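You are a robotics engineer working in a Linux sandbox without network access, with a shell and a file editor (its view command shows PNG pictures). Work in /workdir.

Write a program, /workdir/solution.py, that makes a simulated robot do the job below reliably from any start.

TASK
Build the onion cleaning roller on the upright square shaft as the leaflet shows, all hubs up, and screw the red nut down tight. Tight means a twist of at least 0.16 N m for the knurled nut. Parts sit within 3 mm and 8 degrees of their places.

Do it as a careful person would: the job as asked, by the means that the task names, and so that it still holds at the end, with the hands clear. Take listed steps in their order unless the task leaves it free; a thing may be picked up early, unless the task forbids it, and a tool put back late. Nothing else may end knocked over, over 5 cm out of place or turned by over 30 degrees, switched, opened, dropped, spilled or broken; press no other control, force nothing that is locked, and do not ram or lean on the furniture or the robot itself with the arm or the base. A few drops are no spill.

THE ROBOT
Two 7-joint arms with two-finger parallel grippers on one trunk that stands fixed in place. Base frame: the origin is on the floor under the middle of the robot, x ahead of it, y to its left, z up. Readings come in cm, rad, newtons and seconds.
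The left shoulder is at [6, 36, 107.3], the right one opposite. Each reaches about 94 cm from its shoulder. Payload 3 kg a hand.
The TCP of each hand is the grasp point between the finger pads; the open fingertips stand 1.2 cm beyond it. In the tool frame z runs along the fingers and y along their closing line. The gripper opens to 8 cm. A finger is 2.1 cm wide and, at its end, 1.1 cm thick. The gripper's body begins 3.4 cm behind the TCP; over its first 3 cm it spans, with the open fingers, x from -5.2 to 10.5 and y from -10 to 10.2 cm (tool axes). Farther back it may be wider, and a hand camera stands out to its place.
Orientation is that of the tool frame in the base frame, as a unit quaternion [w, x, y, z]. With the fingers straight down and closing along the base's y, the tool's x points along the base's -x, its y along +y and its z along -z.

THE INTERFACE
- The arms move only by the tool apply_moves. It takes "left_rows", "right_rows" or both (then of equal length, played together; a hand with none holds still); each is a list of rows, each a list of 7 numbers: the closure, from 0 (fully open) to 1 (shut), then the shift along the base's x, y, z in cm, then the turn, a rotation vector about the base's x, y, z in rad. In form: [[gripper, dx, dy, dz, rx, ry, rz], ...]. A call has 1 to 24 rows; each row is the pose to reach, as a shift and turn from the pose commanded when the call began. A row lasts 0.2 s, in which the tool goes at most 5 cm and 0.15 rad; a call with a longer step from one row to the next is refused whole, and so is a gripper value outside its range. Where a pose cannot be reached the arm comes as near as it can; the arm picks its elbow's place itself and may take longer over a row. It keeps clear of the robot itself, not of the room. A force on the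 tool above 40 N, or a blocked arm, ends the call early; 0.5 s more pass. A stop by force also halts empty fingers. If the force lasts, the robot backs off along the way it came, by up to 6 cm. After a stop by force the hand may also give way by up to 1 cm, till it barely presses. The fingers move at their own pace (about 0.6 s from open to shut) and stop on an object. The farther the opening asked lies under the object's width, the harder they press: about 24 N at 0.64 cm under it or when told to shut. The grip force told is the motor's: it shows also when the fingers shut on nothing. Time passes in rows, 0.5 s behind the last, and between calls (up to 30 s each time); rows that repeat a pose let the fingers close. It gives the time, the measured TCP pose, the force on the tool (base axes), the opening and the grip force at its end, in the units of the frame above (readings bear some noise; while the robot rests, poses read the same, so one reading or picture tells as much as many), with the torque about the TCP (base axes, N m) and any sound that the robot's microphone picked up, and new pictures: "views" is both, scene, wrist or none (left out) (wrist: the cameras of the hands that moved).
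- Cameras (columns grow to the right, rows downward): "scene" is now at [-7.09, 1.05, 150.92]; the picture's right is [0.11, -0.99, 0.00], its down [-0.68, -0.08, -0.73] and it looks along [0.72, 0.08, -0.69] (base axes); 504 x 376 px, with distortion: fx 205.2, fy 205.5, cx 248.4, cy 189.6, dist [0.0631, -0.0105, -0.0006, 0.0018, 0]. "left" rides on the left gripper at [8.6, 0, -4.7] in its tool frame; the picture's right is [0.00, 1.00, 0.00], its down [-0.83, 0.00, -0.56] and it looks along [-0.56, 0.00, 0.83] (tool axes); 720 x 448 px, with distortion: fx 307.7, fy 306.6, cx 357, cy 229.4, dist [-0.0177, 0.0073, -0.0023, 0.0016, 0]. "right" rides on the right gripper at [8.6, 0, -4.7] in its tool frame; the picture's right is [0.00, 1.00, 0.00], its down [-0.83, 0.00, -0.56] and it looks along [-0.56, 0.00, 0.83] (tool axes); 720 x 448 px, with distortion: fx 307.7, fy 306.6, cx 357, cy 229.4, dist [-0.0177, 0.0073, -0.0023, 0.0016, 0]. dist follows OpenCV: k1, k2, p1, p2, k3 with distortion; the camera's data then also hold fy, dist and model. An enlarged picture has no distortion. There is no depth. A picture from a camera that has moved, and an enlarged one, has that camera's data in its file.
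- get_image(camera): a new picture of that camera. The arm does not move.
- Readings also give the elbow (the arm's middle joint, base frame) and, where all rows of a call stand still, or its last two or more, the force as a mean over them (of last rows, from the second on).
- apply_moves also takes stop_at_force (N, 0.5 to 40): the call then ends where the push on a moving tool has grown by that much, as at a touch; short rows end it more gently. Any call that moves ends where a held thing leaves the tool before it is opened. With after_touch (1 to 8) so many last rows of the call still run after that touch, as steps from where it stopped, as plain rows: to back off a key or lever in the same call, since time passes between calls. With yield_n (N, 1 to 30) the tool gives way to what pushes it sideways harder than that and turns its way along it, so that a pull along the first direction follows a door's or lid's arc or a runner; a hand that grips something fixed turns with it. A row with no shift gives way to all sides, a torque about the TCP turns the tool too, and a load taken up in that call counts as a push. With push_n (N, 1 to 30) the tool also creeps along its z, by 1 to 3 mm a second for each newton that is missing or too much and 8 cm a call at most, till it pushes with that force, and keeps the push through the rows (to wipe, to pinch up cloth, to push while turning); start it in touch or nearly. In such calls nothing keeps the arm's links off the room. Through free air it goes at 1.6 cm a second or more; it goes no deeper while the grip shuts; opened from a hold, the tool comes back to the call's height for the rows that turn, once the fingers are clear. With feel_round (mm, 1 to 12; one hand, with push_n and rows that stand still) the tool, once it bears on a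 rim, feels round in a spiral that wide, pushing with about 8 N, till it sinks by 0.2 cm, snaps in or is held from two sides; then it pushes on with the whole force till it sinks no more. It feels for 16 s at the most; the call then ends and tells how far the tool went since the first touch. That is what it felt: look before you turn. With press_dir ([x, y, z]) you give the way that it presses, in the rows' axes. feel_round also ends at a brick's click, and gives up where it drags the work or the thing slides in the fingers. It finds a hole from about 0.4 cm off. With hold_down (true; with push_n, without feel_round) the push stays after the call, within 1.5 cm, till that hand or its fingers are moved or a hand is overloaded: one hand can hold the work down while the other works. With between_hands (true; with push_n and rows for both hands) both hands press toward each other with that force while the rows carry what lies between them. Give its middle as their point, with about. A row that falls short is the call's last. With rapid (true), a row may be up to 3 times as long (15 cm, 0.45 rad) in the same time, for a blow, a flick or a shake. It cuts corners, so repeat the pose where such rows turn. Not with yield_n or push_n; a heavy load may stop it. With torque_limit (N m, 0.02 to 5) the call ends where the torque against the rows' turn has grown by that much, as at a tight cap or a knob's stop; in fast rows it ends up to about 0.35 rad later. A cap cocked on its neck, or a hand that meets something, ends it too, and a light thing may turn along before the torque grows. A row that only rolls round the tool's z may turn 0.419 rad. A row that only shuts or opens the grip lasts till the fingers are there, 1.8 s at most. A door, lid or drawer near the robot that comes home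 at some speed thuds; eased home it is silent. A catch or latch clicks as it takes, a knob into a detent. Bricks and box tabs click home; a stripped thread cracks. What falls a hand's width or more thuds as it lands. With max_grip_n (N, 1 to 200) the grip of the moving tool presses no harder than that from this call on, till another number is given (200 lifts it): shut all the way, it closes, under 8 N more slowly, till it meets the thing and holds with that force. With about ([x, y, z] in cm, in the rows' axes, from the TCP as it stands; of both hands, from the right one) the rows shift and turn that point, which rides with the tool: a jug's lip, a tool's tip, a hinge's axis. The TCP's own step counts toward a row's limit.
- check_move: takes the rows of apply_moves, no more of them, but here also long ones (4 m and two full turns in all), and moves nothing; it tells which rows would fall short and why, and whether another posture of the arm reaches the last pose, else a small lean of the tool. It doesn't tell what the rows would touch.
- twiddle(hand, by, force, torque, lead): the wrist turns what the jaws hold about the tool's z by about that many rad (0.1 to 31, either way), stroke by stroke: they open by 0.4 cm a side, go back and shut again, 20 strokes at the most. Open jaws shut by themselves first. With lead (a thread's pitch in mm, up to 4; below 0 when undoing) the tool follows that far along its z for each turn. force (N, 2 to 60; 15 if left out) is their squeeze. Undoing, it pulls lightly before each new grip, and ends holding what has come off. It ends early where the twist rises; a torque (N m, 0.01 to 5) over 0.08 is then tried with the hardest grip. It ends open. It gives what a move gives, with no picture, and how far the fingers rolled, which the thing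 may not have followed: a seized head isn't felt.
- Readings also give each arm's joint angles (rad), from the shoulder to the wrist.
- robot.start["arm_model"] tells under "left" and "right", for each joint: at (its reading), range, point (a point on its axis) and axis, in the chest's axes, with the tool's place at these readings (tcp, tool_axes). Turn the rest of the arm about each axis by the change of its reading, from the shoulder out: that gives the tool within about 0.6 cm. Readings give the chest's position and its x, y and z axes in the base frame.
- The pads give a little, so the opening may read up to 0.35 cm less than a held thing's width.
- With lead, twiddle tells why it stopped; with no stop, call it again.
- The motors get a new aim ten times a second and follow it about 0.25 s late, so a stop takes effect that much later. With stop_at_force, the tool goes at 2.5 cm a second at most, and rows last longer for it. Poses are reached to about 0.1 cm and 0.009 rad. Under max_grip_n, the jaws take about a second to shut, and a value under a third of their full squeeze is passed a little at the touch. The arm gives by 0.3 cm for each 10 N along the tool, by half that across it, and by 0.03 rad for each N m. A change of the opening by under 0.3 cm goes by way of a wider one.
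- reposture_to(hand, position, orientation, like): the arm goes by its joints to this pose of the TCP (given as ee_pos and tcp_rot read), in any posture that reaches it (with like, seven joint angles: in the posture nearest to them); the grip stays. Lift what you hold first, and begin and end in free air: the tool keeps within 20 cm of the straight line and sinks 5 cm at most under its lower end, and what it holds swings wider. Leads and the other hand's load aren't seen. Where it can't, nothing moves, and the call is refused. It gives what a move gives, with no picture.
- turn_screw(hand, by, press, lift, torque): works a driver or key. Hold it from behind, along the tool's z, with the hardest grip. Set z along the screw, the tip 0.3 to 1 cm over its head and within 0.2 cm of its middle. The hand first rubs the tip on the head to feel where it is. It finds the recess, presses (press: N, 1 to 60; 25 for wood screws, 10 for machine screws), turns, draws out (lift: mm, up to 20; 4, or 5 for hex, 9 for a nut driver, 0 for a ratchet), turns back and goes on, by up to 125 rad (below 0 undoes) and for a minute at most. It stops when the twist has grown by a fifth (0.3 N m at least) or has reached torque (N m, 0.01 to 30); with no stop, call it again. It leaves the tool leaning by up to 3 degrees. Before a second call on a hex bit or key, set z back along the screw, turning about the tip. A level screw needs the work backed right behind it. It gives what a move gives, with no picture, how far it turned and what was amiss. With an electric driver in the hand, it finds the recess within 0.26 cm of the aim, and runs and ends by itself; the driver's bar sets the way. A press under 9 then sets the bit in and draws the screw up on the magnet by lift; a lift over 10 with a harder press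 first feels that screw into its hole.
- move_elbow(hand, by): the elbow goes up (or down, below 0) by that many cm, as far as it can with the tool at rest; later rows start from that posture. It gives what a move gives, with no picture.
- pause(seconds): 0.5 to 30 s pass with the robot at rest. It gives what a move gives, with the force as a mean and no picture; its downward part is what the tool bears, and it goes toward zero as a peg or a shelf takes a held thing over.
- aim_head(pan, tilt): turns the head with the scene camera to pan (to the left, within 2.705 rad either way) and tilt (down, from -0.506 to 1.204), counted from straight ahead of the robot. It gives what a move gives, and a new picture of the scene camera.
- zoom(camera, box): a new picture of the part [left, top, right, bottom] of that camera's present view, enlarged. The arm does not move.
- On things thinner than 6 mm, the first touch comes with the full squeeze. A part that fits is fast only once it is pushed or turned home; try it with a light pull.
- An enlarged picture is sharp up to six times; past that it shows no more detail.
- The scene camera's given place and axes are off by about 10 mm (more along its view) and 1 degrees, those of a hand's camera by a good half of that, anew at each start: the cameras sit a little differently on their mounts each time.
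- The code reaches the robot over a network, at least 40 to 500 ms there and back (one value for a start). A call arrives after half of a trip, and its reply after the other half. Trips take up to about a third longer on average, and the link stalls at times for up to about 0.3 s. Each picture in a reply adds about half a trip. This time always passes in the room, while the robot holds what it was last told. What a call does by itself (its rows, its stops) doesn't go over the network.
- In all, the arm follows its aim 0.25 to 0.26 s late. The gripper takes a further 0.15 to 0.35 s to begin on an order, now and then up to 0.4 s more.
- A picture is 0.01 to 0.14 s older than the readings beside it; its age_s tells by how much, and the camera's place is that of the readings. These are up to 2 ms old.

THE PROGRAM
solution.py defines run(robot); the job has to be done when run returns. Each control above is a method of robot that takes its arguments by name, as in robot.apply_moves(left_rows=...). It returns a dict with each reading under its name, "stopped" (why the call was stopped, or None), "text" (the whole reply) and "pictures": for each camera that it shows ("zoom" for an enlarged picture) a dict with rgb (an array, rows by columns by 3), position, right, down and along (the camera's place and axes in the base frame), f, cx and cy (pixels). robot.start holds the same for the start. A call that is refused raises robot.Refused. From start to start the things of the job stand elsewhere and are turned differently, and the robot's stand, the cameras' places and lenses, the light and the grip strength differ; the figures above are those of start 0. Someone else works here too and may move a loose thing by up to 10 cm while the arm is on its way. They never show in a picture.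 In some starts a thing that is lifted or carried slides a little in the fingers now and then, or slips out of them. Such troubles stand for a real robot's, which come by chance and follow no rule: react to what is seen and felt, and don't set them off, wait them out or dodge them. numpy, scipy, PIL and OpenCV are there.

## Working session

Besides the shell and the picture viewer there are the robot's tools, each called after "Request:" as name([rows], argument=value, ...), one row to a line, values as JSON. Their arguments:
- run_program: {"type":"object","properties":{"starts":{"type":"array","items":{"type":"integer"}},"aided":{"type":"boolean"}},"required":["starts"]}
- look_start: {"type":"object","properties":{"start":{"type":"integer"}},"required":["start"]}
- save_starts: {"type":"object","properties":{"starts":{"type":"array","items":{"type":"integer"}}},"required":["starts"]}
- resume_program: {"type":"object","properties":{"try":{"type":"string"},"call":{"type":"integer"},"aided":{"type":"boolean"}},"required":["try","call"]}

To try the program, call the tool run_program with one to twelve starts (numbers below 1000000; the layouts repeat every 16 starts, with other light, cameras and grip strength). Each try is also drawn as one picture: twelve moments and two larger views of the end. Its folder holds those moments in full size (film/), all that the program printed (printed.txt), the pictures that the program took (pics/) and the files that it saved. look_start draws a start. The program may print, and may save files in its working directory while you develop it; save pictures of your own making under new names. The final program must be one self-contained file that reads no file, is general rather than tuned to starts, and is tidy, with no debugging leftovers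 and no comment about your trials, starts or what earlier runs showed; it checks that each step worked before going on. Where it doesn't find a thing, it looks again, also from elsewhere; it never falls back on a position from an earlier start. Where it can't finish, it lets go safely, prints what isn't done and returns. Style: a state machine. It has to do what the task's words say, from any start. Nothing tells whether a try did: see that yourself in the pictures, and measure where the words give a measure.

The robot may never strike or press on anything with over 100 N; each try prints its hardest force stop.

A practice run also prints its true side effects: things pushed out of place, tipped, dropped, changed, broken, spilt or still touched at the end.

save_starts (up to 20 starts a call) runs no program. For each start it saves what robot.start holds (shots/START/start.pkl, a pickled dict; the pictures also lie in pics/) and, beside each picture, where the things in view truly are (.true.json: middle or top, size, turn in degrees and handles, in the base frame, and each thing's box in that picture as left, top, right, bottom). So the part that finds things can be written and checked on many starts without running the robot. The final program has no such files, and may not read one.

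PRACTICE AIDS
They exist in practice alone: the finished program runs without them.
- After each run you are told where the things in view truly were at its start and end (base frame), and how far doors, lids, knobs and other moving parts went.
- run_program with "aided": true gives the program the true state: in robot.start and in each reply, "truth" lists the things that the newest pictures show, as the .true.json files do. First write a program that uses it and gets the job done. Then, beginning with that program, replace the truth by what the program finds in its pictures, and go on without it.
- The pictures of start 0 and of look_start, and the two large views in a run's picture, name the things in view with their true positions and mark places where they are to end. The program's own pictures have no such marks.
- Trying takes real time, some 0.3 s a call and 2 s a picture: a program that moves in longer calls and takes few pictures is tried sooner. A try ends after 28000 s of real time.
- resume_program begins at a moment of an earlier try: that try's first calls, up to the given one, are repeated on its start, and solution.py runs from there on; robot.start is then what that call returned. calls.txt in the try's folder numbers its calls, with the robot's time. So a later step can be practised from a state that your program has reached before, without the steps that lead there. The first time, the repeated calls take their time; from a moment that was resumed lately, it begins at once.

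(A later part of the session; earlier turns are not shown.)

```bash
cd /workdir; cat src/60_job.py
```

```text
# ----------------------------------------------------------------------------- the job

class State(Enum):
    FIND_SHAFT = auto()
    SURVEY = auto()
    APPROACH = auto()
    DRAG = auto()
    GRIP = auto()
    CARRY = auto()
    SET_DOWN = auto()
    THREAD = auto()
    SET_NUT = auto()
    TIGHTEN = auto()
    CHECK = auto()
    DONE = auto()


TRIES = {State.FIND_SHAFT: 5, State.SURVEY: 6, State.APPROACH: 30, State.DRAG: 14, State.CARRY: 24}     # for each step


class Stuck(Exception):
    """The job cannot go on."""


class Job:
    """The state machine; each state is the method of its name and returns the next state."""

    def __init__(self, robot):
        self.robot = robot
        self.hands = [Hand(robot, name) for name in HANDS]
        self.hand = None            # the working hand
        self.room = None
        self.views = []             # the pictures in which the shaft is sought
        self.step = 0
        self.tries = Counter()
        self.part = None            # the part that is being fetched
        self.to_drag = []           # the parts that may be dragged to bring one within reach
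        self.contact = None         # the pose that grips it
        self.taken_from = None      # the part and the pose at which it left the table
        self.held = None            # its place and axes in the tool frame, while it is held
        self.over_shaft = None      # the pose that holds it over the shaft
        self.fitted = False         # whether it was felt to go on the shaft
        self.unseen = False         # whether it was then not seen there
        self.nut_height = None

    def run(self, state=State.FIND_SHAFT):
        while state is not State.DONE:
            self.tries[state] += 1
            if self.tries[state] > TRIES.get(state, 8):
                raise Stuck(f"{state.name.lower()} did not succeed")
            state = getattr(self, state.name.lower())()

    def give_up(self):
        """Puts down what is held and takes the hand away."""
        if self.held is not None:
            self.set_down()
        if self.hand is not None:
            self.rest(self.hand)

    @property
    def kind(self):
        return STEPS[self.step]

    @property
    def seat(self):
        """The height at which this step's part belongs."""
        return SEAT + sum(kind.height for kind in STEPS[:self.step])

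    @property
    def opening(self):
        return 2 * (self.kind.grip_radius + FINGER_GAP)

    # ------------------------------------------------------------------ moving about

    def other(self, hand):
        return self.hands[1 - HANDS.index(hand.name)]

    def by_distance(self, point):
        return sorted(self.hands, key=lambda hand: np.linalg.norm(hand.arm.shoulder - point))

    def rest_pose(self, hand):
        return np.r_[hand.arm.shoulder[:2] + [38, 0], self.room.table + TRAVEL + 12, 0, 0, 0]

    def rest(self, hand):
        pose = self.rest_pose(hand)
        pose[3] = min(hand.yaws(0.1), key=lambda yaw: abs(wrap(yaw)))
        hand.follow([aloft(hand.pose, self.room.table + TRAVEL), pose])
        if abs(hand.joints[2]) > 0.3:
            hand.unwind()

    def is_resting(self, hand):
        return np.linalg.norm((hand.pose - self.rest_pose(hand))[:3]) < 2

    def rehearse(self, hand, costs, board_gap=1.2):
        idle = self.rest_pose(self.other(hand))[:3] + 10 * UP
        return Rehearsal(hand, self.room, idle, costs, board_gap)

    def reach(self, poses, costs):
        """Takes the empty hand to the best of these poses; tells whether it got there."""
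        way = self.rehearse(self.hand, costs).travel(poses, finger_balls(OPENING)).best()
        return way is not None and self.hand.follow(way)

    def use(self, hand):
        """Makes this the working hand, with the other at rest and its camera calibrated."""
        if hand is not self.hand:
            self.rest(self.other(hand))
            self.hand = hand
        if hand.shaft is None:
            self.calibrate_camera()
        self.room.foot, self.room.yaw = hand.shaft

    # ------------------------------------------------------------------ looking

    def calibrate_camera(self):
        """Looks at the base plate's screws from the poses that tell most about the camera's mount."""
        hand, room, sightings = self.hand, self.room, []
        random, count = np.random.default_rng(0), 600
        middle, known = room.on_shaft(SCREW_TOP), np.eye(9)
        hand.aim_fingers(OPENING)
        for _ in range(16):
            bold = min(len(sightings) + 2, 4) / 4
            poses = viewpoints(middle, random.choice(hand.yaws(0.1), count),
                               random.uniform(-0.55, 0.55, (count, 3)) * [bold, bold, 0],
                               random.uniform((-0.6, -0.45, 1), (0.6, 0.1, 1), (count, 3)),
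                               random.uniform(30, 46, count))
            eyes = poses[:, :3] + tool_axes(poses) @ CAMERA_PLACE - middle
            poses = poses[(poses[:, 2] > room.table + TRAVEL + 4 * (len(sightings) < 3))
                          & (np.hypot(eyes[:, 0], eyes[:, 1]) < 0.6 * bold * eyes[:, 2])]
            screws = middle + CORNERS * SCREW_HALF
            doubt = np.trace(np.linalg.inv(known + information(poses, screws)), axis1=1, axis2=2)
            if not self.reach(poses, 8 * np.log(doubt)):
                continue
            view = hand.look_close(middle, 20 if len(sightings) < 3 else 18)
            found = find_screws(view, middle)
            if len(found) < 3:
                continue
            sightings.append((view, found))
            known = known + information(hand.measured[None], screws)[0]
            hand.mount, middle, yaw, misfit = calibrate(sightings, middle)
            if len(sightings) >= 6 and misfit < 0.5:
                hand.shaft = middle - UP * SCREW_TOP, yaw
                return
        raise Stuck(f"the {hand.name} camera could not measure the shaft's base plate")

    def look_down_at(self, point, height):
        """A picture of the table round a point, from as straight above as the arm allows."""
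        hand = self.hand
        hand.aim_fingers(OPENING)
        yaws, leans, aims = combinations(hand.yaws(0.3), (0.0, 0.3, 0.6), (-0.35, 0.0))
        poses = viewpoints(point, yaws, turn_z(yaws)[:, :, 1] * leans[:, None],
                           np.c_[0 * aims, aims, 1 + 0 * aims], height)
        self.reach(poses, 4 * np.abs(leans - aims - 0.6) - aims)
        return hand.look()

    def inspect(self, part, view):
        """The part as measured in a near picture, or None where it has gone."""
        room, hand = self.room, self.hand
        seen = find_parts(view, room, part.place, 9, hand.opening)
        room.parts = distinct(seen, [other for other in room.parts if other is not part])
        for found in seen:
            if found.kind is part.kind and np.linalg.norm(found.place - part.place) < 1.8:
                found.place, found.axes, _ = fit_part(
                    view, part.kind, found.place, np.eye(3), (0.9, 0.9, 0, 0, 0, np.pi / 4),
                    hidden=view.fingers(hand.opening))
                return found
        return None

    def measure_held(self):
        """Measures where the part sits in the fingers; it may have slid down or swung."""
        hand, kind, (place, axes) = self.hand, self.kind, self.held
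        view = hand.look_close(hand.measured[:3] + tool_axes(hand.measured) @ (place + axes[:, 2]), 8)
        tcp, tool = view.tool()
        pose = tcp + tool @ place - 0.25 * UP, tool @ axes
        for spread in ((0.6, 0.1, 0.7, 0.01, 0.2, 0.3), (0.9, 0.1, 0.9, 0.01, 0.6, 0.5)):
            place, axes, score = fit_part(view, kind, *pose, spread, tool, view.fingers(hand.opening))
            if score > 0.35:
                break
        self.held = (place - tcp) @ tool, tool.T @ axes

    def find_on_shaft(self):
        """The part as it is seen in its seat or on top of the shaft, or None."""
        hand, room, kind = self.hand, self.room, self.kind
        view = hand.look_close(room.on_shaft(self.seat + kind.height), 12)
        hidden = view.fingers(hand.opening)
        place, axes, _ = fit_part(view, kind, room.on_shaft(self.seat + 0.2), turn_z(room.yaw),
                                  (0.06, 0.06, 0.9, 0, 0, 0.03), hidden=hidden)
        seated = colour_share(view, room, kind, place) > (0.35 if self.fitted else 0.6)
        if seated and (self.fitted or self.seat > SQUARE_TOP - 2):
            return Part(kind, place, axes=axes)
        view = hand.look_close(room.on_shaft(STUD_TOP), 12)
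        top, turned, score = fit_part(view, kind, room.on_shaft(SQUARE_TOP + 0.2), np.eye(3),
                                      (0.5, 0.5, 1.0, 0.15, 0.15, np.pi / 4), hidden=view.fingers(hand.opening))
        if score > 0.4 and colour_share(view, room, kind, top) > 0.6:
            return Part(kind, top, axes=turned)
        return Part(kind, place, axes=axes) if seated else None

    # ------------------------------------------------------------------ choosing ways

    def plan_grip(self, hand, part, on_shaft=False):
        """A way to a grip on the part from which the hand can go on to thread it, or None."""
        yaws, leans = combinations(hand.yaws(0.15), LEANS)
        poses, fingers = grip_poses(part.kind, part.place, yaws, leans), finger_balls(self.opening)
        rehearsal = self.rehearse(hand, 3 * leans).travel(backed_off(poses, HOVER), fingers)
        rehearsal.go(poses, fingers, part, on_shaft)
        for way, joints in islice(rehearsal.ranked(), 10):
            if on_shaft or self.can_thread(hand, joints, way[-1], part):
                return way
        return None

    def can_thread(self, hand, joints, contact, part):
        """Whether the hand, having gripped the part at contact, can take it to the shaft."""
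        tool, axes = tool_axes(contact), np.eye(3) if part.axes is None else part.axes
        held = (part.place - contact[:3]) @ tool, tool.T @ axes
        lifted = hand.imagined(backed_off(contact, HOVER / 2), joints)
        square = part.kind.square and part.axes is not None
        return self.plan_placing(lifted, held, square=square, part=part) is not None

    def plan_drag(self, hand, part):
        """A way to draw a part toward the table's middle; at best to where it can be gripped."""
        room, fingers, ways = self.room, finger_balls(OPENING), []
        yaws, leans, sides = combinations(hand.yaws(0.1), (0.2, 0.3, 0.4, 0.5, 0.6, 0.7), (-1, 1))
        inward = room.inward(part.place, 1) - part.place
        for distance, angle in zip(*combinations((8, 5), (0, 0.35, -0.35, 0.7, -0.7, 1.05, -1.05))):
            shift = turn_z(angle) @ inward * distance
            if not room.is_free(part.place + np.outer((0.3, 0.65, 1), shift), part):
                continue
            poses = touch_poses(drag_point(part, shift), yaws, leans, sides)
            ends = poses + np.r_[shift, 0, 0, 0]
            rehearsal = self.rehearse(hand, leans, board_gap=0.3)     # the hand will feel its way
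            rehearsal.travel(raised(ends, 1.5), fingers, part)
            for pose in (raised(poses, 1.5), poses, ends):
                rehearsal.go(pose, fingers, part)
            if rehearsal.best() is None:
                continue
            ways.append(rehearsal.best())
            part.place = part.place + shift
            helps = self.plan_grip(hand, part) is not None
            part.place = part.place - shift
            if helps:
                return ways[-1]
        return ways[0] if ways else None

    def draw_nearer(self, parts):
        """Lists what to drag: these parts, and failing that the neighbours that may be in the way."""
        others = sorted((other for other in self.room.parts if other not in parts),
                        key=lambda other: np.linalg.norm(other.place - parts[0].place))
        self.to_drag = parts + others[:2]
        return State.DRAG

    def plan_placing(self, hand, held, spot=None, square=False, part=None):
        """A way that holds the part upright over the shaft, or a spot on the table, and lowers it.

        With square, its bore is lined up with the shaft; part is given while it lies on the table.
        """
        (place, axes), on_shaft = held, spot is None
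        target = self.room.on_shaft(STUD_TOP + 2) if on_shaft else spot + 3 * UP
        now = tool_axes(hand.pose) @ axes
        first, count = (self.room.yaw, 4) if square else (np.arctan2(now[1, 0], now[0, 0]), 16)
        tools = turn_z(first + np.arange(count) * 2 * np.pi / count) @ axes.T
        poses = np.array([pose_of(target - tool @ place, tool) for tool in tools])
        poses[:, 3] = hand.pose[3] + wrap(poses[:, 3] - hand.pose[3])
        poses = np.concatenate([poses + [0, 0, 0, turns * 2 * np.pi, 0, 0] for turns in (-1, 0, 1)])
        poses = poses[np.abs(poses[:, 3] - hand.yaws(0.1).mean()) < 3.7]
        in_hand = np.r_[finger_balls(2 * self.kind.grip_radius), part_balls(self.kind, place, axes)]
        rehearsal = self.rehearse(hand, -2.0 * (apart(poses, hand.pose) < 3))
        rehearsal.travel(poses, in_hand, part)
        return rehearsal.go(raised(poses, -6.5 if on_shaft else -3), in_hand, None, on_shaft).best()

    # ------------------------------------------------------------------ holding

    def holds(self):
        return abs(self.hand.opening - 2 * self.kind.grip_radius + 0.13) < 0.3

    def let_go(self):
        self.hand.set_fingers(self.opening)
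        self.held = None

    def held_height(self):
        """The height of the held part's underside over the table."""
        pose = self.hand.measured
        return pose[2] + tool_axes(pose)[2] @ self.held[0] - self.room.table

    def lower_to(self, height, stride, force, give_way=False):
        """Lowers the held part, from where the hand was pushed to if it is to give way.

        Tells whether it got there untouched.
        """
        goal = raised(self.hand.pose, height - self.held_height())
        if give_way:
            goal[:2] = self.hand.measured[:2]
        return self.hand.follow([goal], stride, stop_at_force=force)

    # ------------------------------------------------------------------ the states

    def find_shaft(self):
        """Finds the base plate and the leaflet in the first pictures, or by looking round."""
        attempt = self.tries[State.FIND_SHAFT]
        if attempt == 1:
            pictures = list(self.robot.start["pictures"].values())
        else:
            pan = (0.0, 0.7, -0.7, 0.0)[attempt - 2]
            pictures = [self.robot.aim_head(pan=pan, tilt=0.8)["pictures"]["scene"]]
            for hand in self.hands:
                hand.follow([np.r_[hand.arm.shoulder[:2] + [42, 0], hand.pose[2], pan, 0, 0.1 * attempt]])
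                pictures.append(hand.look().picture)
        self.views = self.views[-3:] + [View(picture) for picture in pictures]
        plate = find_plate(self.views)
        board = None if plate is None else find_board(self.views, plate - UP * PLATE_TOP)
        if board is None:
            return State.FIND_SHAFT
        self.room = Room(plate - UP * PLATE_TOP, board)
        self.use(self.by_distance(plate)[0])
        return State.SURVEY

    def survey(self):
        """Lists the loose parts; each new survey looks from other places."""
        room, seen, views = self.room, [], []
        deep, wide = ((0, 21), (-10, 27), (10, 29))[(self.tries[State.SURVEY] - 1) % 3]
        spots = [room.middle + deep * room.back + side * wide * np.cross(room.back, UP) for side in (-1, 0, 1)]
        for spot in sorted(spots, key=lambda spot: self.by_distance(spot)[0] is not self.hand):
            self.use(self.by_distance(spot)[0])
            views.append(self.look_down_at(spot, 42))
            seen += find_parts(views[-1], room, spot, 27, self.hand.opening)
        room.parts = distinct(seen)
        room.board = find_board(views, room.foot, room.board)
        return State.APPROACH

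    def approach(self):
        """Chooses a part and a way to it, goes over it and measures it."""
        if abs(self.hand.joints[2]) > 0.8:      # the elbow has swung far out
            self.rest(self.hand)
        parts = sorted((part for part in self.room.parts if part.kind is self.kind),
                       key=lambda part: np.linalg.norm(part.place - self.room.foot))
        for part, hand in ((part, hand) for part in parts for hand in self.by_distance(part.place)):
            way = self.plan_grip(hand, part)
            if way is not None:
                break
        else:
            if parts and not self.is_resting(self.hand):    # more may be in reach from there
                self.rest(self.hand)
                return State.APPROACH
            return self.draw_nearer(parts) if parts else State.SURVEY
        calibrated = hand.shaft is not None
        self.use(hand)
        hand.aim_fingers(self.opening)
        if not (calibrated and hand.follow(way[:3])):
            return State.APPROACH
        self.part = self.inspect(part, hand.look())
        if self.part is None or np.linalg.norm(self.part.place - part.place) > 0.8:
            return State.APPROACH
        self.contact = way[3] + np.r_[self.part.place - part.place, 0, 0, 0]
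        return State.GRIP if self.can_thread(hand, hand.joints, self.contact, self.part) else State.APPROACH

    def drag(self):
        """Presses a fingertip on a part that cannot be gripped where it lies, and draws it nearer."""
        part = self.to_drag.pop(0)
        self.use(self.by_distance(part.place)[0])
        hand, part = self.hand, self.inspect(part, self.look_down_at(part.place, 34))
        if part is None:
            return State.APPROACH
        way = self.plan_drag(hand, part)
        if way is None:
            return State.DRAG if self.to_drag else State.SURVEY
        near, above, touch, end = way[2:]
        if hand.follow(way[:2]) and all(hand.follow([pose], 0.5, stop_at_force=6) for pose in (near, above)):
            hand.follow([raised(touch, 0.3)], stride=0.2, stop_at_force=4)
            rows = [hand.pose] * 8 + leg(hand.pose, hand.pose + end - touch, 0.55, 1)
            hand.play(rows, push_n=4, press_dir=[0, 0, -1])     # presses first, then draws
            hand.reset()
            part.place = part.place + (hand.pose - touch)[:3] * [0.5, 0.5, 0]
        hand.follow([aloft(near, hand.pose[2]), way[1]], stride=2.0)
        self.inspect(part, self.look_down_at(part.place, 34))
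        return State.APPROACH

    def grip(self):
        hand, part = self.hand, self.part
        down = (hand.follow([backed_off(self.contact, 2.4)])
                and hand.follow([self.contact], stride=0.4, stop_at_force=6))
        if not (down and hand.set_fingers(0) and self.holds()):
            self.let_go()
            hand.follow([backed_off(self.contact, HOVER)])
            return State.APPROACH if part in self.room.parts else State.CHECK
        tool = tool_axes(hand.measured)
        self.held = (part.place - hand.measured[:3]) @ tool * [1, 0, 1], tool.T @ part.axes
        if part in self.room.parts:
            self.room.parts.remove(part)
            self.taken_from = part, self.contact
        hand.follow([backed_off(self.contact, HOVER / 2)])
        return State.CARRY

    def carry(self):
        """Takes the part over the shaft and lines it up, as it is seen to sit in the fingers."""
        hand = self.hand
        if not self.holds():
            self.let_go()
            return State.CHECK
        way = self.plan_placing(hand, self.held, square=self.kind.square)
        if way is None:
            return State.SET_DOWN
        if hand.follow(way[:-1]) and self.holds():
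            self.measure_held()
            way = self.plan_placing(hand, self.held, square=self.kind.square)
            if way is not None and apart(way[-2], hand.pose) < 0.9:
                self.over_shaft = way[-2]
                return State.SET_NUT if self.kind is NUT else State.THREAD
        return State.CARRY

    def set_down(self):
        """Puts the part back where it was taken from, to be gripped anew."""
        hand, height, (part, contact) = self.hand, self.room.table + TRAVEL, self.taken_from
        way = (self.plan_placing(hand, self.held, part.place)
               or [aloft(hand.pose, height), aloft(contact, height), raised(contact, 3), contact])
        hand.follow(way[:2])
        hand.follow([way[2]], stride=0.5, stop_at_force=8)
        hand.follow([way[3]], stride=0.3, stop_at_force=4)
        self.let_go()
        hand.follow([raised(hand.pose, 3), way[1]])
        part.axes = None
        self.room.parts.append(part)
        return self.draw_nearer([part]) if contact[5] > 0.2 else State.APPROACH

    def thread(self):
        """Lowers the part on the shaft as far as the hand's palm allows, and lets it slide home."""
        hand, (place, axes) = self.hand, self.held
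        palm = (PALM + place[2] - 0.6) / -axes[2, 2]
        release = max(self.seat + 0.1, STUD_TOP - palm, SQUARE_TOP - self.kind.height - 1.2)
        deep_enough = max(release + 0.3, SQUARE_TOP - 0.9)
        if hand.follow([raised(self.over_shaft, -1.0)]) and self.lower_to(SQUARE_TOP + 0.8, 0.5, 6):
            for touches in range(4):    # at each touch the shaft's taper draws the hand to the middle
                if (self.lower_to(release, 0.25, 8, touches > 0) or self.held_height() < deep_enough
                        or not self.holds()):
                    break
        if self.holds() and self.held_height() > deep_enough:
            hand.follow([self.over_shaft], stride=1.0)
            return State.CARRY
        self.fitted = self.holds()
        self.let_go()
        return State.CHECK

    def set_nut(self):
        """Sets the nut on the stud and feels that the stud is in its bore."""
        hand, on_stud = self.hand, STUD_TOP - 0.45
        if hand.follow([raised(self.over_shaft, -1.0)]):
            self.lower_to(self.seat, 0.12, 3)
        if self.holds() and on_stud < self.held_height() < STUD_TOP + 0.5:
            hand.play([hand.pose] * 5, push_n=6, press_dir=[0, 0, -1], feel_round=4)
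            hand.reset()
        if not self.holds():
            return State.CARRY
        if self.held_height() > on_stud:
            hand.follow([self.over_shaft], stride=1.0)
            return State.CARRY
        self.nut_height, self.held = self.held_height(), None
        return State.TIGHTEN

    def tighten(self):
        """Turns the nut down, stroke by stroke, till the twist rises to what is asked."""
        hand, room = self.hand, self.room
        upright = np.r_[room.on_shaft(self.nut_height + 1.65), hand.pose[3], 0, 0]
        if hand.opening > self.opening - 0.5 or np.abs((upright - hand.pose) * [1, 1, 0.3, 5, 5, 5]).max() > 0.2:
            self.let_go()
            hand.follow([aloft(hand.pose, upright[2] + 2), raised(upright, 2)])
            hand.follow([upright], stride=0.4, stop_at_force=6)
        for _ in range(6):
            reply = self.robot.twiddle(hand=hand.name, by=31, lead=THREAD_PITCH_MM, torque=TWIST)
            hand.read(reply)
            hand.reset()
            if reply["stopped"]:
                break
        self.fitted = "torque asked for" in (reply["stopped"] or "")
        self.let_go()
        return State.CHECK

    def check(self):
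        """Looks whether the part lies in its seat; only then does the next step begin."""
        hand, room, kind = self.hand, self.room, self.kind
        height = room.table + TRAVEL + 1
        hand.follow([aloft(hand.pose, height)])
        if apart(hand.pose, np.r_[room.foot[:2], height, hand.pose[3], 0, 0]) > 3 or self.unseen:
            yaws = hand.yaws(0.3)
            self.reach(np.array([np.r_[room.foot[:2], height, yaw, 0, 0] for yaw in yaws]),
                       3 * np.abs(np.abs(yaws - hand.pose[3]) - 1.2 * self.unseen))
        part = self.find_on_shaft()
        self.unseen = part is None and self.fitted
        if part is None:
            return State.CHECK if self.fitted else State.SURVEY
        above = part.place[2] - room.table - self.seat
        if kind is NUT and not (self.fitted and above < 0.4):
            self.nut_height = self.seat + above
            return State.TIGHTEN
        if above > 0.7:
            way = self.plan_grip(hand, part, on_shaft=True)
            hand.aim_fingers(self.opening)
            if way is None or not hand.follow(way[:3]):
                return State.CHECK
            self.part, self.contact, self.fitted = part, way[3], False
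            return State.GRIP
        self.step, self.fitted = self.step + 1, False
        self.tries.clear()
        room.stack, room.stack_radius = self.seat, max(room.stack_radius, kind.radius)
        if self.step < len(STEPS):
            return State.APPROACH
        self.rest(hand)
        return State.DONE


def run(robot):
    job = Job(robot)
    try:
        job.run()
    except (Stuck, robot.Refused) as reason:
        print(f"Not done: {reason}. Still to fit: {', '.join(kind.name for kind in STEPS[job.step:])}.")
        job.give_up()
```

```bash
cd /workdir; cat src/20_parts.py; cat dev/debug.py; cat dev/sum.sh; cat dev/mock.py; ls runs; nproc
```

```text
# ----------------------------------------------------------------------------- finding parts

@dataclass(eq=False)
class Part:
    """A loose part; place is the middle of its underside."""
    kind: Kind
    place: np.ndarray
    score: float = 0.0
    axes: np.ndarray = None


def colour_maps(tint):
    """How much each point has each colour of the kit, from its log colours against the table's."""
    bright, yellow = tint.mean(-1), yellowness(tint)
    red = tint[..., 0] - tint[..., 1]
    plain = ramp(np.abs(yellow), 0.3, 0.15) * ramp(np.abs(red), 0.22, 0.12)
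    return {
        "blue": ramp(-yellow, 0.25, 0.5),
        "yellow": ramp(yellow, 0.3, 0.55) * ramp(red / np.maximum(yellow, 0.1), 0.9, 0.6),
        "red": ramp(red, 0.15, 0.35) * ramp(red / np.maximum(yellow, 0.1), 0.7, 1.1),
        "dark": ramp(-bright, 0.3, 0.55) * ramp(np.abs(yellow), 0.4, 0.25) * ramp(red, 0.3, 0.2),
        "pale": plain * ramp(bright, -0.55, -0.35),
    }


def table_colour(view, centre):
    """The table's log colour round a point, or the picture's own where that is out of view."""
    points = level_grid(centre, 13, 0.5)
    colours = view.sample(points)[view.shows(points) & (np.abs(points - centre).max(-1) > 6.2)]
    if len(colours) < 40:
        colours = view.log[::4, ::4].reshape(-1, 3)
    return np.median(colours[colours.mean(1) >= np.percentile(colours.mean(1), 40)], 0)


def part_scores(tint, shown, step):
    """For each kind, a map of how well a part with its middle at each point fits the colours."""
    bright = tint.mean(-1)
    dim = np.where(shown, -bright, np.median(-bright[shown]) if shown.any() else 0)
    shade = cv2.medianBlur(np.uint8(np.clip(dim, 0, 0.35) * 500), int(13 / step) | 1) / np.float32(500)
    maps = {name: value * shown for name, value in colour_maps(tint + shade[..., None]).items()}

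    def mean(name, inner, outer):
        return ring_mean(maps[name], inner, outer, step)

    def alone(radius):
        return ramp(mean("pale", radius + 0.7, radius + 1.4), 0.3, 0.6)

    def star(colour):
        arms = mean(colour, 2.9, 3.7)
        return ((mean(colour, 1.1, 2.3) - mean(colour, 4.6, 5.4) - mean(colour, 0, 0.4) / 8)
                * ramp(arms, 0.12, 0.25) * ramp(arms, 0.95, 0.8) * alone(4.1))

    sectors = []
    for angle in np.arange(12) * np.pi / 6:
        def shifted(radius):
            warp = np.array([[1, 0, radius * np.cos(angle) / step],
                             [0, 1, radius * np.sin(angle) / step]])
            return cv2.warpAffine(bright, warp, bright.shape[::-1])
        sectors.append(shifted(1.25) - (shifted(0.6) + shifted(2.0)) / 2)
    white_ring = np.sort(sectors, 0)[1:7].mean(0)
    return {
        BLUE: star("blue"),
        YELLOW: star("yellow"),
        PULLEY: (mean("yellow", 1.2, 2.4) - 2.5 * mean("yellow", 3.1, 3.9)) * alone(2.6),
        FLANGE: (mean("dark", 0, 3.0) - mean("dark", 3.3, 4.0)) * alone(2.9),
        NUT: (mean("red", 0.55, 1.3) - 2 * mean("red", 1.9, 2.6)) * alone(1.6),
        BEARING: 1.2 * (mean("red", 1.35, 1.7) - 1.5 * mean("red", 0, 1.0)
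                        - mean("red", 2.3, 3.0)) * alone(2.1),
        SPACER: (white_ring / (np.abs(white_ring) + 0.06) * alone(1.5)
                 * ramp(mean("pale", 1.05, 1.45), 0.6, 0.9)),
    }


def find_parts(view, room, centre, half, opening):
    """The loose parts that a picture shows on the table within half of centre."""
    step = 0.15
    grid = level_grid(np.r_[centre[:2], room.table + 1.2], half + 6, step)
    tint = view.sample(grid) - table_colour(view, room.inward(centre, 5))
    shown = (view.shows(grid) & ~room.hidden(view.place, grid)
             & (view.sample(grid, np.uint8(view.fingers(opening))) == 0))
    found = []
    for kind, score in part_scores(tint, shown, step).items():
        while score.max() > 0.62:
            spot = grid[peak(score)]
            place = spot + (spot - view.place) * (1.2 - kind.waist) / (view.place[2] - spot[2])
            if np.abs(place - centre)[:2].max() < half:
                found.append(Part(kind, np.r_[place[:2], room.table], score.max()))
            score = score * (np.linalg.norm(grid - spot, axis=-1) > 1.6 * kind.radius)
    return distinct(found)


def distinct(parts, older=()):
    """The best of each group of sightings that would overlap; older ones give way to all others."""
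    kept = []
    for part in [*sorted(parts, key=lambda part: -part.score), *older]:
        if all(np.linalg.norm(part.place - other.place) > 0.6 * (part.kind.radius + other.kind.radius)
               for other in kept):
            kept.append(part)
    return kept


def colour_share(view, room, kind, place):
    """How much of the near side of its top face has the part's colour, were it at this place."""
    toward = view.place - place
    angles = np.arctan2(toward[1], toward[0]) + np.linspace(-1.6, 1.6, 21)
    ring = place + np.c_[kind.face * np.cos(angles), kind.face * np.sin(angles), kind.height + 0 * angles]
    tint = view.sample(ring[None]) - table_colour(view, room.foot)
    return colour_maps(tint)[kind.colour].mean()


# ----------------------------------------------------------------------------- measuring parts

STAR_ARM = np.array([(0.92, -1.76), (1.68, -2.15), (2.61, -2.40), (3.46, -2.27), (3.65, -2.07),
                     (3.61, -1.85), (2.77, -1.60), (2.22, -1.30), (1.80, -0.91)])


def edge(corners, height, face, hole=False, spacing=0.22):
    """Rows of point, tangent, face normal and wall normal along an anticlockwise level outline."""
    rows = []
    for start, end in zip(corners[:-1], corners[1:]):
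        length = np.linalg.norm(end - start)
        along = (end - start) / length
        wall = np.zeros(2) if hole else np.array([along[1], -along[0]])
        count = max(1, round(length / spacing))
        for share in (np.arange(count) + 0.5) / count:
            rows.append([np.r_[start + share * (end - start), height], np.r_[along, 0],
                         face * UP, np.r_[wall, 0]])
    return rows


def circle(radius, height, face, hole=False):
    angles = np.linspace(0, 2 * np.pi, 41)
    return edge(radius * np.c_[np.cos(angles), np.sin(angles)], height, face, hole, spacing=9)


def square_hole(height):
    corners = CORNERS[[0, 1, 2, 3, 0], :2] * 0.765
    return edge(corners, height, 1, True, 0.11) + edge(corners, 0, -1, True, 0.11)


def star_edges():
    rows = square_hole(1.8) + circle(1.575, 1.8, 1)
    for angle in np.arange(8) * np.pi / 4:
        arm = STAR_ARM @ turn_z(angle)[:2, :2].T
        rows += edge(arm, 0.8, 1, spacing=0.5) + edge(arm, 0, -1, spacing=0.5)
    return rows


OUTLINES = {kind: np.array(rows, np.float32) for kind, rows in {
    BEARING: (circle(2.02, 1.2, 1) + circle(2.04, 0, -1) + circle(1.75, 1.2, 1, True)
              + circle(1.26, 1.2, 1, True) + circle(1.04, 1.2, 1, True)),
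    FLANGE: square_hole(1.3) + circle(1.5, 1.3, 1) + circle(2.88, 0.33, 1) + circle(2.87, 0, -1),
    BLUE: star_edges(),
    YELLOW: star_edges(),
    SPACER: circle(1.46, 1.1, 1) + circle(1.45, 0, -1) + circle(1.04, 1.1, 1, True),
    PULLEY: square_hole(1.6) + circle(2.56, 1.6, 1) + circle(2.55, 0, -1),
    NUT: circle(1.49, 1.6, 1) + circle(1.48, 0.5, -1) + circle(0.42, 1.6, 1, True),
}.items()}


def edge_map(view, blur, hidden):
    """The picture's edge tensor at a blur in pixels, scaled to steps of log colour."""
    smooth = cv2.GaussianBlur(view.log, (0, 0), blur)
    scale = np.hypot(blur, 1.2) * 2.5 / 8
    across, down = (cv2.Sobel(smooth, -1, *order) * scale for order in ((1, 0), (0, 1)))
    tensor = np.stack([(across * across - down * down).mean(-1), (2 * across * down).mean(-1)], -1)
    return (tensor * (~hidden)[..., None]).astype(np.float32)


def edge_scores(view, tensor, kind, places, axes):
    """How well the outline lies on the picture's edges, for many poses of a part."""
    eye = np.einsum("nji,nj->ni", axes, view.place - places).astype(np.float32)
    point, tangent, face, wall = np.moveaxis(OUTLINES[kind], 1, 0)
    visible = np.zeros((len(places), len(point)), bool)
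    for normal in (face, wall):
        visible |= eye @ normal.T > np.sum(point * normal, -1) + 0.1
    to_world = np.swapaxes(axes, 1, 2)
    pixel = view.project(point @ to_world + places[:, None])
    along = view.project((point + 0.02 * tangent) @ to_world + places[:, None]) - pixel
    along /= np.linalg.norm(along, axis=-1, keepdims=True) + 1e-9
    value = cv2.remap(tensor, pixel.astype(np.float32), None, cv2.INTER_LINEAR)
    step = np.sqrt(np.maximum(value[..., 0] * (along[..., 1] ** 2 - along[..., 0] ** 2)
                              - value[..., 1] * 2 * along[..., 0] * along[..., 1], 0))
    return np.sum(step / (step + 0.12) * visible, 1) / np.maximum(visible.sum(1), 1)


def fit_part(view, kind, place, axes, spread, frame=np.eye(3), hidden=None):
    """Finds a part's pose near a guess by laying its outline on the picture's edges.

    spread bounds the shifts along the frame's axes, the tilts about its x and y and the spin
    about the part's own axis. Returns the middle of its underside, its axes and the score.
    """
    random = np.random.default_rng(0)
    spread = np.asarray(spread, float) * np.r_[np.ones(5), kind.square]
    hidden = np.zeros(view.log.shape[:2], bool) if hidden is None else hidden
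    pixels_per_cm = view.focal[0] / np.linalg.norm(view.place - place)
    middle = place + axes[:, 2] * kind.height / 2

    def poses(guesses):
        turned = turn(guesses[:, 3:5] @ frame[:, :2].T) @ axes @ turn_z(guesses[:, 5])
        return middle + guesses[:, :3] @ frame.T - turned[:, :, 2] * kind.height / 2, turned

    guesses = random.uniform(-1, 1, (4000, 6)) * spread
    for blur in (0.1, 0.08, 0.06, 0.045, 0.035, 0.028, 0.022, 0.018, 0.015, 0.015, 0.015, 0.015):
        tensor = edge_map(view, max(blur * pixels_per_cm, 0.7), hidden)
        scores = edge_scores(view, tensor, kind, *poses(guesses))
        best = guesses[np.argsort(-scores)[:40]]
        pick = random.integers(0, 40, (3, 500))
        jitter = random.normal(0, blur, (500, 6)) * [0.5, 0.5, 0.5, 0.25, 0.25, 0.3]
        stride = (best[pick[1]] - best[pick[2]]) * random.uniform(0, 0.7, (500, 1))
        guesses = np.r_[best, best[pick[0] // 2] + stride + jitter]
        guesses[:, :5] = np.clip(guesses[:, :5], -spread[:5], spread[:5])
        guesses[:, 5] *= kind.square
    places, turned = poses(best[:1])
    return places[0], turned[0], scores.max()


# ---- DEBUG ----
import pickle as _pk, time as _time, traceback as _tb
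np.set_printoptions(legacy="1.25", precision=2, suppress=True, linewidth=200)
_LOG = []; _TXT = open('log.txt', 'w'); _N = [0]; _T = [0.0]; _JOB = [None]; _TRUTH = [None]
def _say(*a):
    print('%4d %6.1f' % (_N[0], _T[0]), *a, file=_TXT); _TXT.flush()
def _pack(view):
    p = dict(view.picture); p['png'] = cv2.imencode('.jpg', np.asarray(p.pop('rgb'), np.uint8), [1, 96])[1]; return p
_CMD = {}
def _meas(h, r):
    w, x, y, z = r[h + '_tcp_rot']; return np.array(r[h + '_ee_pos']), Rotation.from_quat([x, y, z, w]).as_matrix()
def _err(h, rows, r):
    p, R = _CMD[h]; m, M = _meas(h, r); row = np.array(rows[-1])
    if r['stopped'] and 'measured one' in r['stopped']: _CMD[h] = m, M
    elif r['stopped'] and "row's line" in r['stopped']:
        d = row[1:4] / np.linalg.norm(row[1:4]); _CMD[h] = p + d * ((m - p) @ d), R
    else: _CMD[h] = p + row[1:4], turn(row[4:]) @ R
    p, R = _CMD[h]
    return np.r_[m - p, np.degrees(rotation_vector(M @ R.T))]
class _Spy:
    def __init__(s, robot):
        for h in HANDS: _CMD[h] = _meas(h, robot.start)
        s.r = robot; s.start = robot.start; s.Refused = robot.Refused
    def __getattr__(s, name):
        def call(**kw):
            r = getattr(s.r, name)(**kw); _N[0] += 1; _T[0] = r.get('t', _T[0]) or _T[0]
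            if r.get('truth'): _TRUTH[0] = r['truth']
            if name == 'apply_moves':
                h = 'left' if 'left_rows' in kw else 'right'
                _say('   move', h, len(kw[h + '_rows']), {k: v for k, v in kw.items() if 'rows' not in k}, r[h + '_ee_pos'], 'e', _err(h, kw[h + '_rows'], r), 'F', r[h + '_wrist_force'], 'w', r[h + '_gripper_width'], 'q', np.array(r[h + '_joint angles']), r['stopped'] or '', r.get('heard') or '')
            elif name not in ('zoom', 'get_image'):
                for h in HANDS:
                    if kw.get('hand') == h: _CMD[h] = _meas(h, r)
                _say('  ', name, kw, r['stopped'], ' | '.join(l for l in r['text'].split('\n') if not l.startswith(('left', 'right', 'chest', 'head', 'truth')))[:300])
            return r
        return call
def _wrap(name):
    f = globals()[name]
    def g(*a, **k):
        t = _time.process_time(); r = f(*a, **k); job = _JOB[0]; dt = round(_time.process_time() - t, 1)
        e = dict(f=name, n=_N[0], step=job.step, state=job._state, truth=_TRUTH[0])
        if job.hand: e.update(hand=job.hand.name, mount=job.hand.mount.copy(), opening=job.hand.opening, foot=job.room.foot, yaw=job.room.yaw, board=job.room.board, stack=job.room.stack, stack_radius=job.room.stack_radius)
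        if name == 'fit_part':
            e.update(pic=_pack(a[0]), kind=a[1].name, args=a[2:6], out=r); _LOG.append(e)
            _say('  fit', a[1].name, 'place', r[0], 'moved', r[0] - a[2], 'turn', np.degrees(rotation_vector(r[1] @ a[3].T)), 'score %.2f' % r[2], dt)
        elif name == 'find_parts':
            e.update(pic=_pack(a[0]), args=a[2:], out=[(p.kind.name, p.place, p.score) for p in r]); _LOG.append(e)
            _say('  parts', [(p.kind.name.split()[0], *p.place[:2].round(1).tolist(), round(float(p.score), 2)) for p in r], dt)
        elif name == 'colour_share':
            _say('  colour', r)
        elif name == 'find_screws':
            e.update(pic=_pack(a[0]), args=a[1:], out=r); _LOG.append(e); _say('  screws', len(r))
        else: _say(' ', name, r, dt)
        return r
    globals()[name] = g
for _n in ('colour_share', 'fit_part', 'find_parts', 'find_screws', 'calibrate', 'find_board', 'find_plate'): _wrap(_n)
_CK = {}; _STOP = [99]
def _snap(job, name):
    r = job.room
    return _pk.dumps(dict(state=name, step=job.step, hand=job.hand.name, held=job.held,
        hands=[{k: v for k, v in h.__dict__.items() if k in ('mount', 'shaft', 'closure', 'pose')} for h in job.hands],
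        room={k: v for k, v in r.__dict__.items() if k != 'parts'}, parts=[(p.kind.name, p.place, p.score) for p in r.parts],
        extra={k: v for k, v in job.__dict__.items() if isinstance(v, np.ndarray)}))
def _state(name):
    f = getattr(Job, name)
    def g(self, *a):
        if name in ('approach', 'survey', 'carry', 'set_nut', 'tighten', 'check', 'thread', 'grip'): _CK[_N[0]] = _snap(self, name)
        if self.step >= _STOP[0]: raise SystemExit
        _JOB[0] = self; self._state = name; _say(name.upper(), self.step, STEPS[min(self.step, 15)].name); return f(self, *a)
    setattr(Job, name, g)
for _s in State:
    if hasattr(Job, _s.name.lower()): _state(_s.name.lower())
_best = Rehearsal.best
def _b(self):
    r = _best(self); _say('   plan', len(self.alive), '/', len(self.costs), r and (round(self.least[self.alive[np.argmin((self.costs - self.least)[self.alive])]], 2), r[-1])); return r
Rehearsal.best = _b
_run = run
def run(robot):
    t = _time.time()
    if 'arm_model' in robot.start:
        _pk.dump({**robot.start, 'pictures': {c: {**{k: v for k, v in p.items() if k != 'rgb'}, 'shape': p['rgb'].shape} for c, p in robot.start['pictures'].items()}}, open('first.pkl', 'wb'))
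    try: _run(_Spy(robot))
    except SystemExit: pass
    except Exception: _tb.print_exc(); _say(_tb.format_exc())
    finally:
        _pk.dump(_LOG, open('log.pkl', 'wb')); _pk.dump(_CK, open('ck.pkl', 'wb')); print('calls', _N[0], 'sim', _T[0], 'real', round(_time.time() - t), 'cpu', round(_time.process_time()))
#!/bin/sh
# sum.sh RUN : condensed course of a try
for d in /workdir/runs/$1*; do
L=$d/log.txt; [ -f $L ] || continue
echo "== $d"
awk '/^ *[0-9]+ +[0-9.]+ [A-Z_]+ [0-9]/{s=substr($3,1,2); if($3=="SET_DOWN")s="SD"; if($3=="SET_NUT")s="SN"; a[$4]=a[$4] " " s; if(!($4 in t))t[$4]=$2} END{for(i=0;i<16;i++) if(a[i]!=" AP GR CA TH CH" && a[i]!="") printf "%d(%d):%s | ", i,t[i],a[i]; print ""}' $L
grep "stopped in\|Traceback\|Error" $L | grep -v "changed by as much\|it sank and bears" | sed 's/ e \[.*q \[[^]]*\]//' | cut -c1-230
grep "twiddle\|reposture" $L | sed 's/{.*}//' | cut -c1-110 | tr '\n' ';'; echo
echo "touches: $(grep -c 'changed by as much' $L)"; cat $d/printed.txt | tail -3
done
"""Kinematic dry run of the state machine: mock.py [jitter seed] layouts"""
from common import *
L=pickle.load(open('/workdir/dev/layouts.pkl','rb'))
class R: pass
def dry(s,seed=0):
    r=R(); r.start=start(s); job=Job(r); P,B=L[s]; P=P.copy(); P[2]=74; B=B.copy(); B[2]=74
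    rng=np.random.default_rng(seed*100+s)
    room=job.room=Room(P,B); room.yaw=rng.uniform(-.1,.1) if seed else 0
    true=[Part(KN[t['name']],np.r_[t['centre'][:2],74.],1,turn_z(np.radians(t['yaw']))) for t in truth(s)]
    if seed:
        room.parts=true
        for p in true:
            p.axes=turn_z(rng.uniform(0,7))
            for _ in range(20):
                q=p.place+np.r_[rng.uniform(-4,4,2),0]
                if room.is_free(q[None],p) and np.linalg.norm(q-P)>10: p.place=q; break
    worst=[9,9]; out=[]
    for h in job.hands:
        h.shaft=P,room.yaw
        def play(poses,h=h,**o):
            for p in poses:
                J=h.joints[None]
                for _ in range(2): J=h.arm.toward(J,p[None])
                h.joints=J[0]; c,rad=h.arm.balls(J,finger_balls(h.opening))
                b=(room.board_distance(c)-rad).min(); sl=h.arm.slack(J,p[None])[0]
                if os.environ.get('V') and (b<-0.05 or sl<-.11): print(job._s,job.step,h.name,p,J[0],h.arm.forward(J)[0][0])
                if b<-0.05 or sl<-.11: out.append('!%s:%s(b%.1f s%.2f)'%(job._s,h.name[0],b,sl)) if not out or not out[-1].startswith('!') else 0
                worst[0]=min(worst[0],b); worst[1]=min(worst[1],sl)
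            if 'push_n' in o and job._s=='drag': job._t.place=job._t.place+(poses[-1]-h.pose)[:3]; out.append('by%s'%(poses[-1]-h.pose)[:2].round(1))
            h.pose=h.measured=np.array(poses[-1]); h.opening=OPENING*(1-h.closure)
            if h.closure==1: h.opening=2*job.kind.grip_radius-.1
            return True
        def unwind(h=h):
            h.joints=h.imagined(h.pose,np.array(REST_POSTURE)).joints; out.append('U')
        h.unwind=unwind; h.play=play; h.look=lambda:None
    def inspect(part,view):
        t=min(true,key=lambda t:np.linalg.norm(t.place-part.place)+9*(t.kind is not part.kind)); job._t=t
        n=Part(t.kind,t.place.copy(),1,t.axes); room.parts=distinct([n],[p for p in room.parts if p is not part]); return n
    job.inspect=inspect; job.measure_held=lambda:None
    def survey():
        deep, wide = ((0, 21), (-10, 27), (10, 29))[(job.tries[State.SURVEY] - 1) % 3]
        for side in (-1,0,1):
            spot=room.middle + deep * room.back + side * wide * np.cross(room.back, UP)
            job.use(job.by_distance(spot)[0]); job.look_down_at(spot,42)
        room.parts=[Part(t.kind,t.place.copy(),1) for t in true]; return State.APPROACH
    job.survey=survey
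    def fos():
        true.remove(job._t); return Part(job.kind,room.on_shaft(job.seat),axes=np.eye(3))
    job.find_on_shaft=fos
    def tighten(): job.fitted=True; job.let_go(); return State.CHECK
    job.tighten=tighten
    for st in State:
        n=st.name.lower()
        if hasattr(job,n):
            def g(f=getattr(job,n),n=n):
                job._s=n
                if n in('drag','set_down') or n=='survey' and job.step: out.append('%s%d%s'%(n.upper(),job.step,job.to_drag[0].place[:2].round() if n=='drag' else ''))
                if os.environ.get('V') and n in('approach','carry','drag'): print(n,job.step,job.hand.name,job.hand.pose,job.hand.joints)
                if n=='approach' and job.tries[State.APPROACH]>1: out.append('A%d'%job.step)
                if n=='grip' and job.contact[5]>.35: out.append('%d:%s%.2f'%(job.step,job.part.place[:2].round(),job.contact[5]))
                return f()
            setattr(job,n,g)
    t0=time.time(); job._s='start'; job.use(job.by_distance(P)[0])
    try: job.run(State.SURVEY); res='ok'
    except Stuck as e: res='**STUCK %d %s**'%(job.step,e)
    print(s,seed,res,round(time.time()-t0),np.array(worst),' '.join(out),flush=True)
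if __name__=='__main__':
    for a in sys.argv[1:]:
        dry(*map(int,a.split(':')))
002_start1
003_start0
004_start0
005_start0
006_start0
007_start0
008_start0
009_start0
010_start1
010_start5
010_start8
011_start1
012_start8
013_start14
014_start14
014_start2
016_start14
016_start23
2
```

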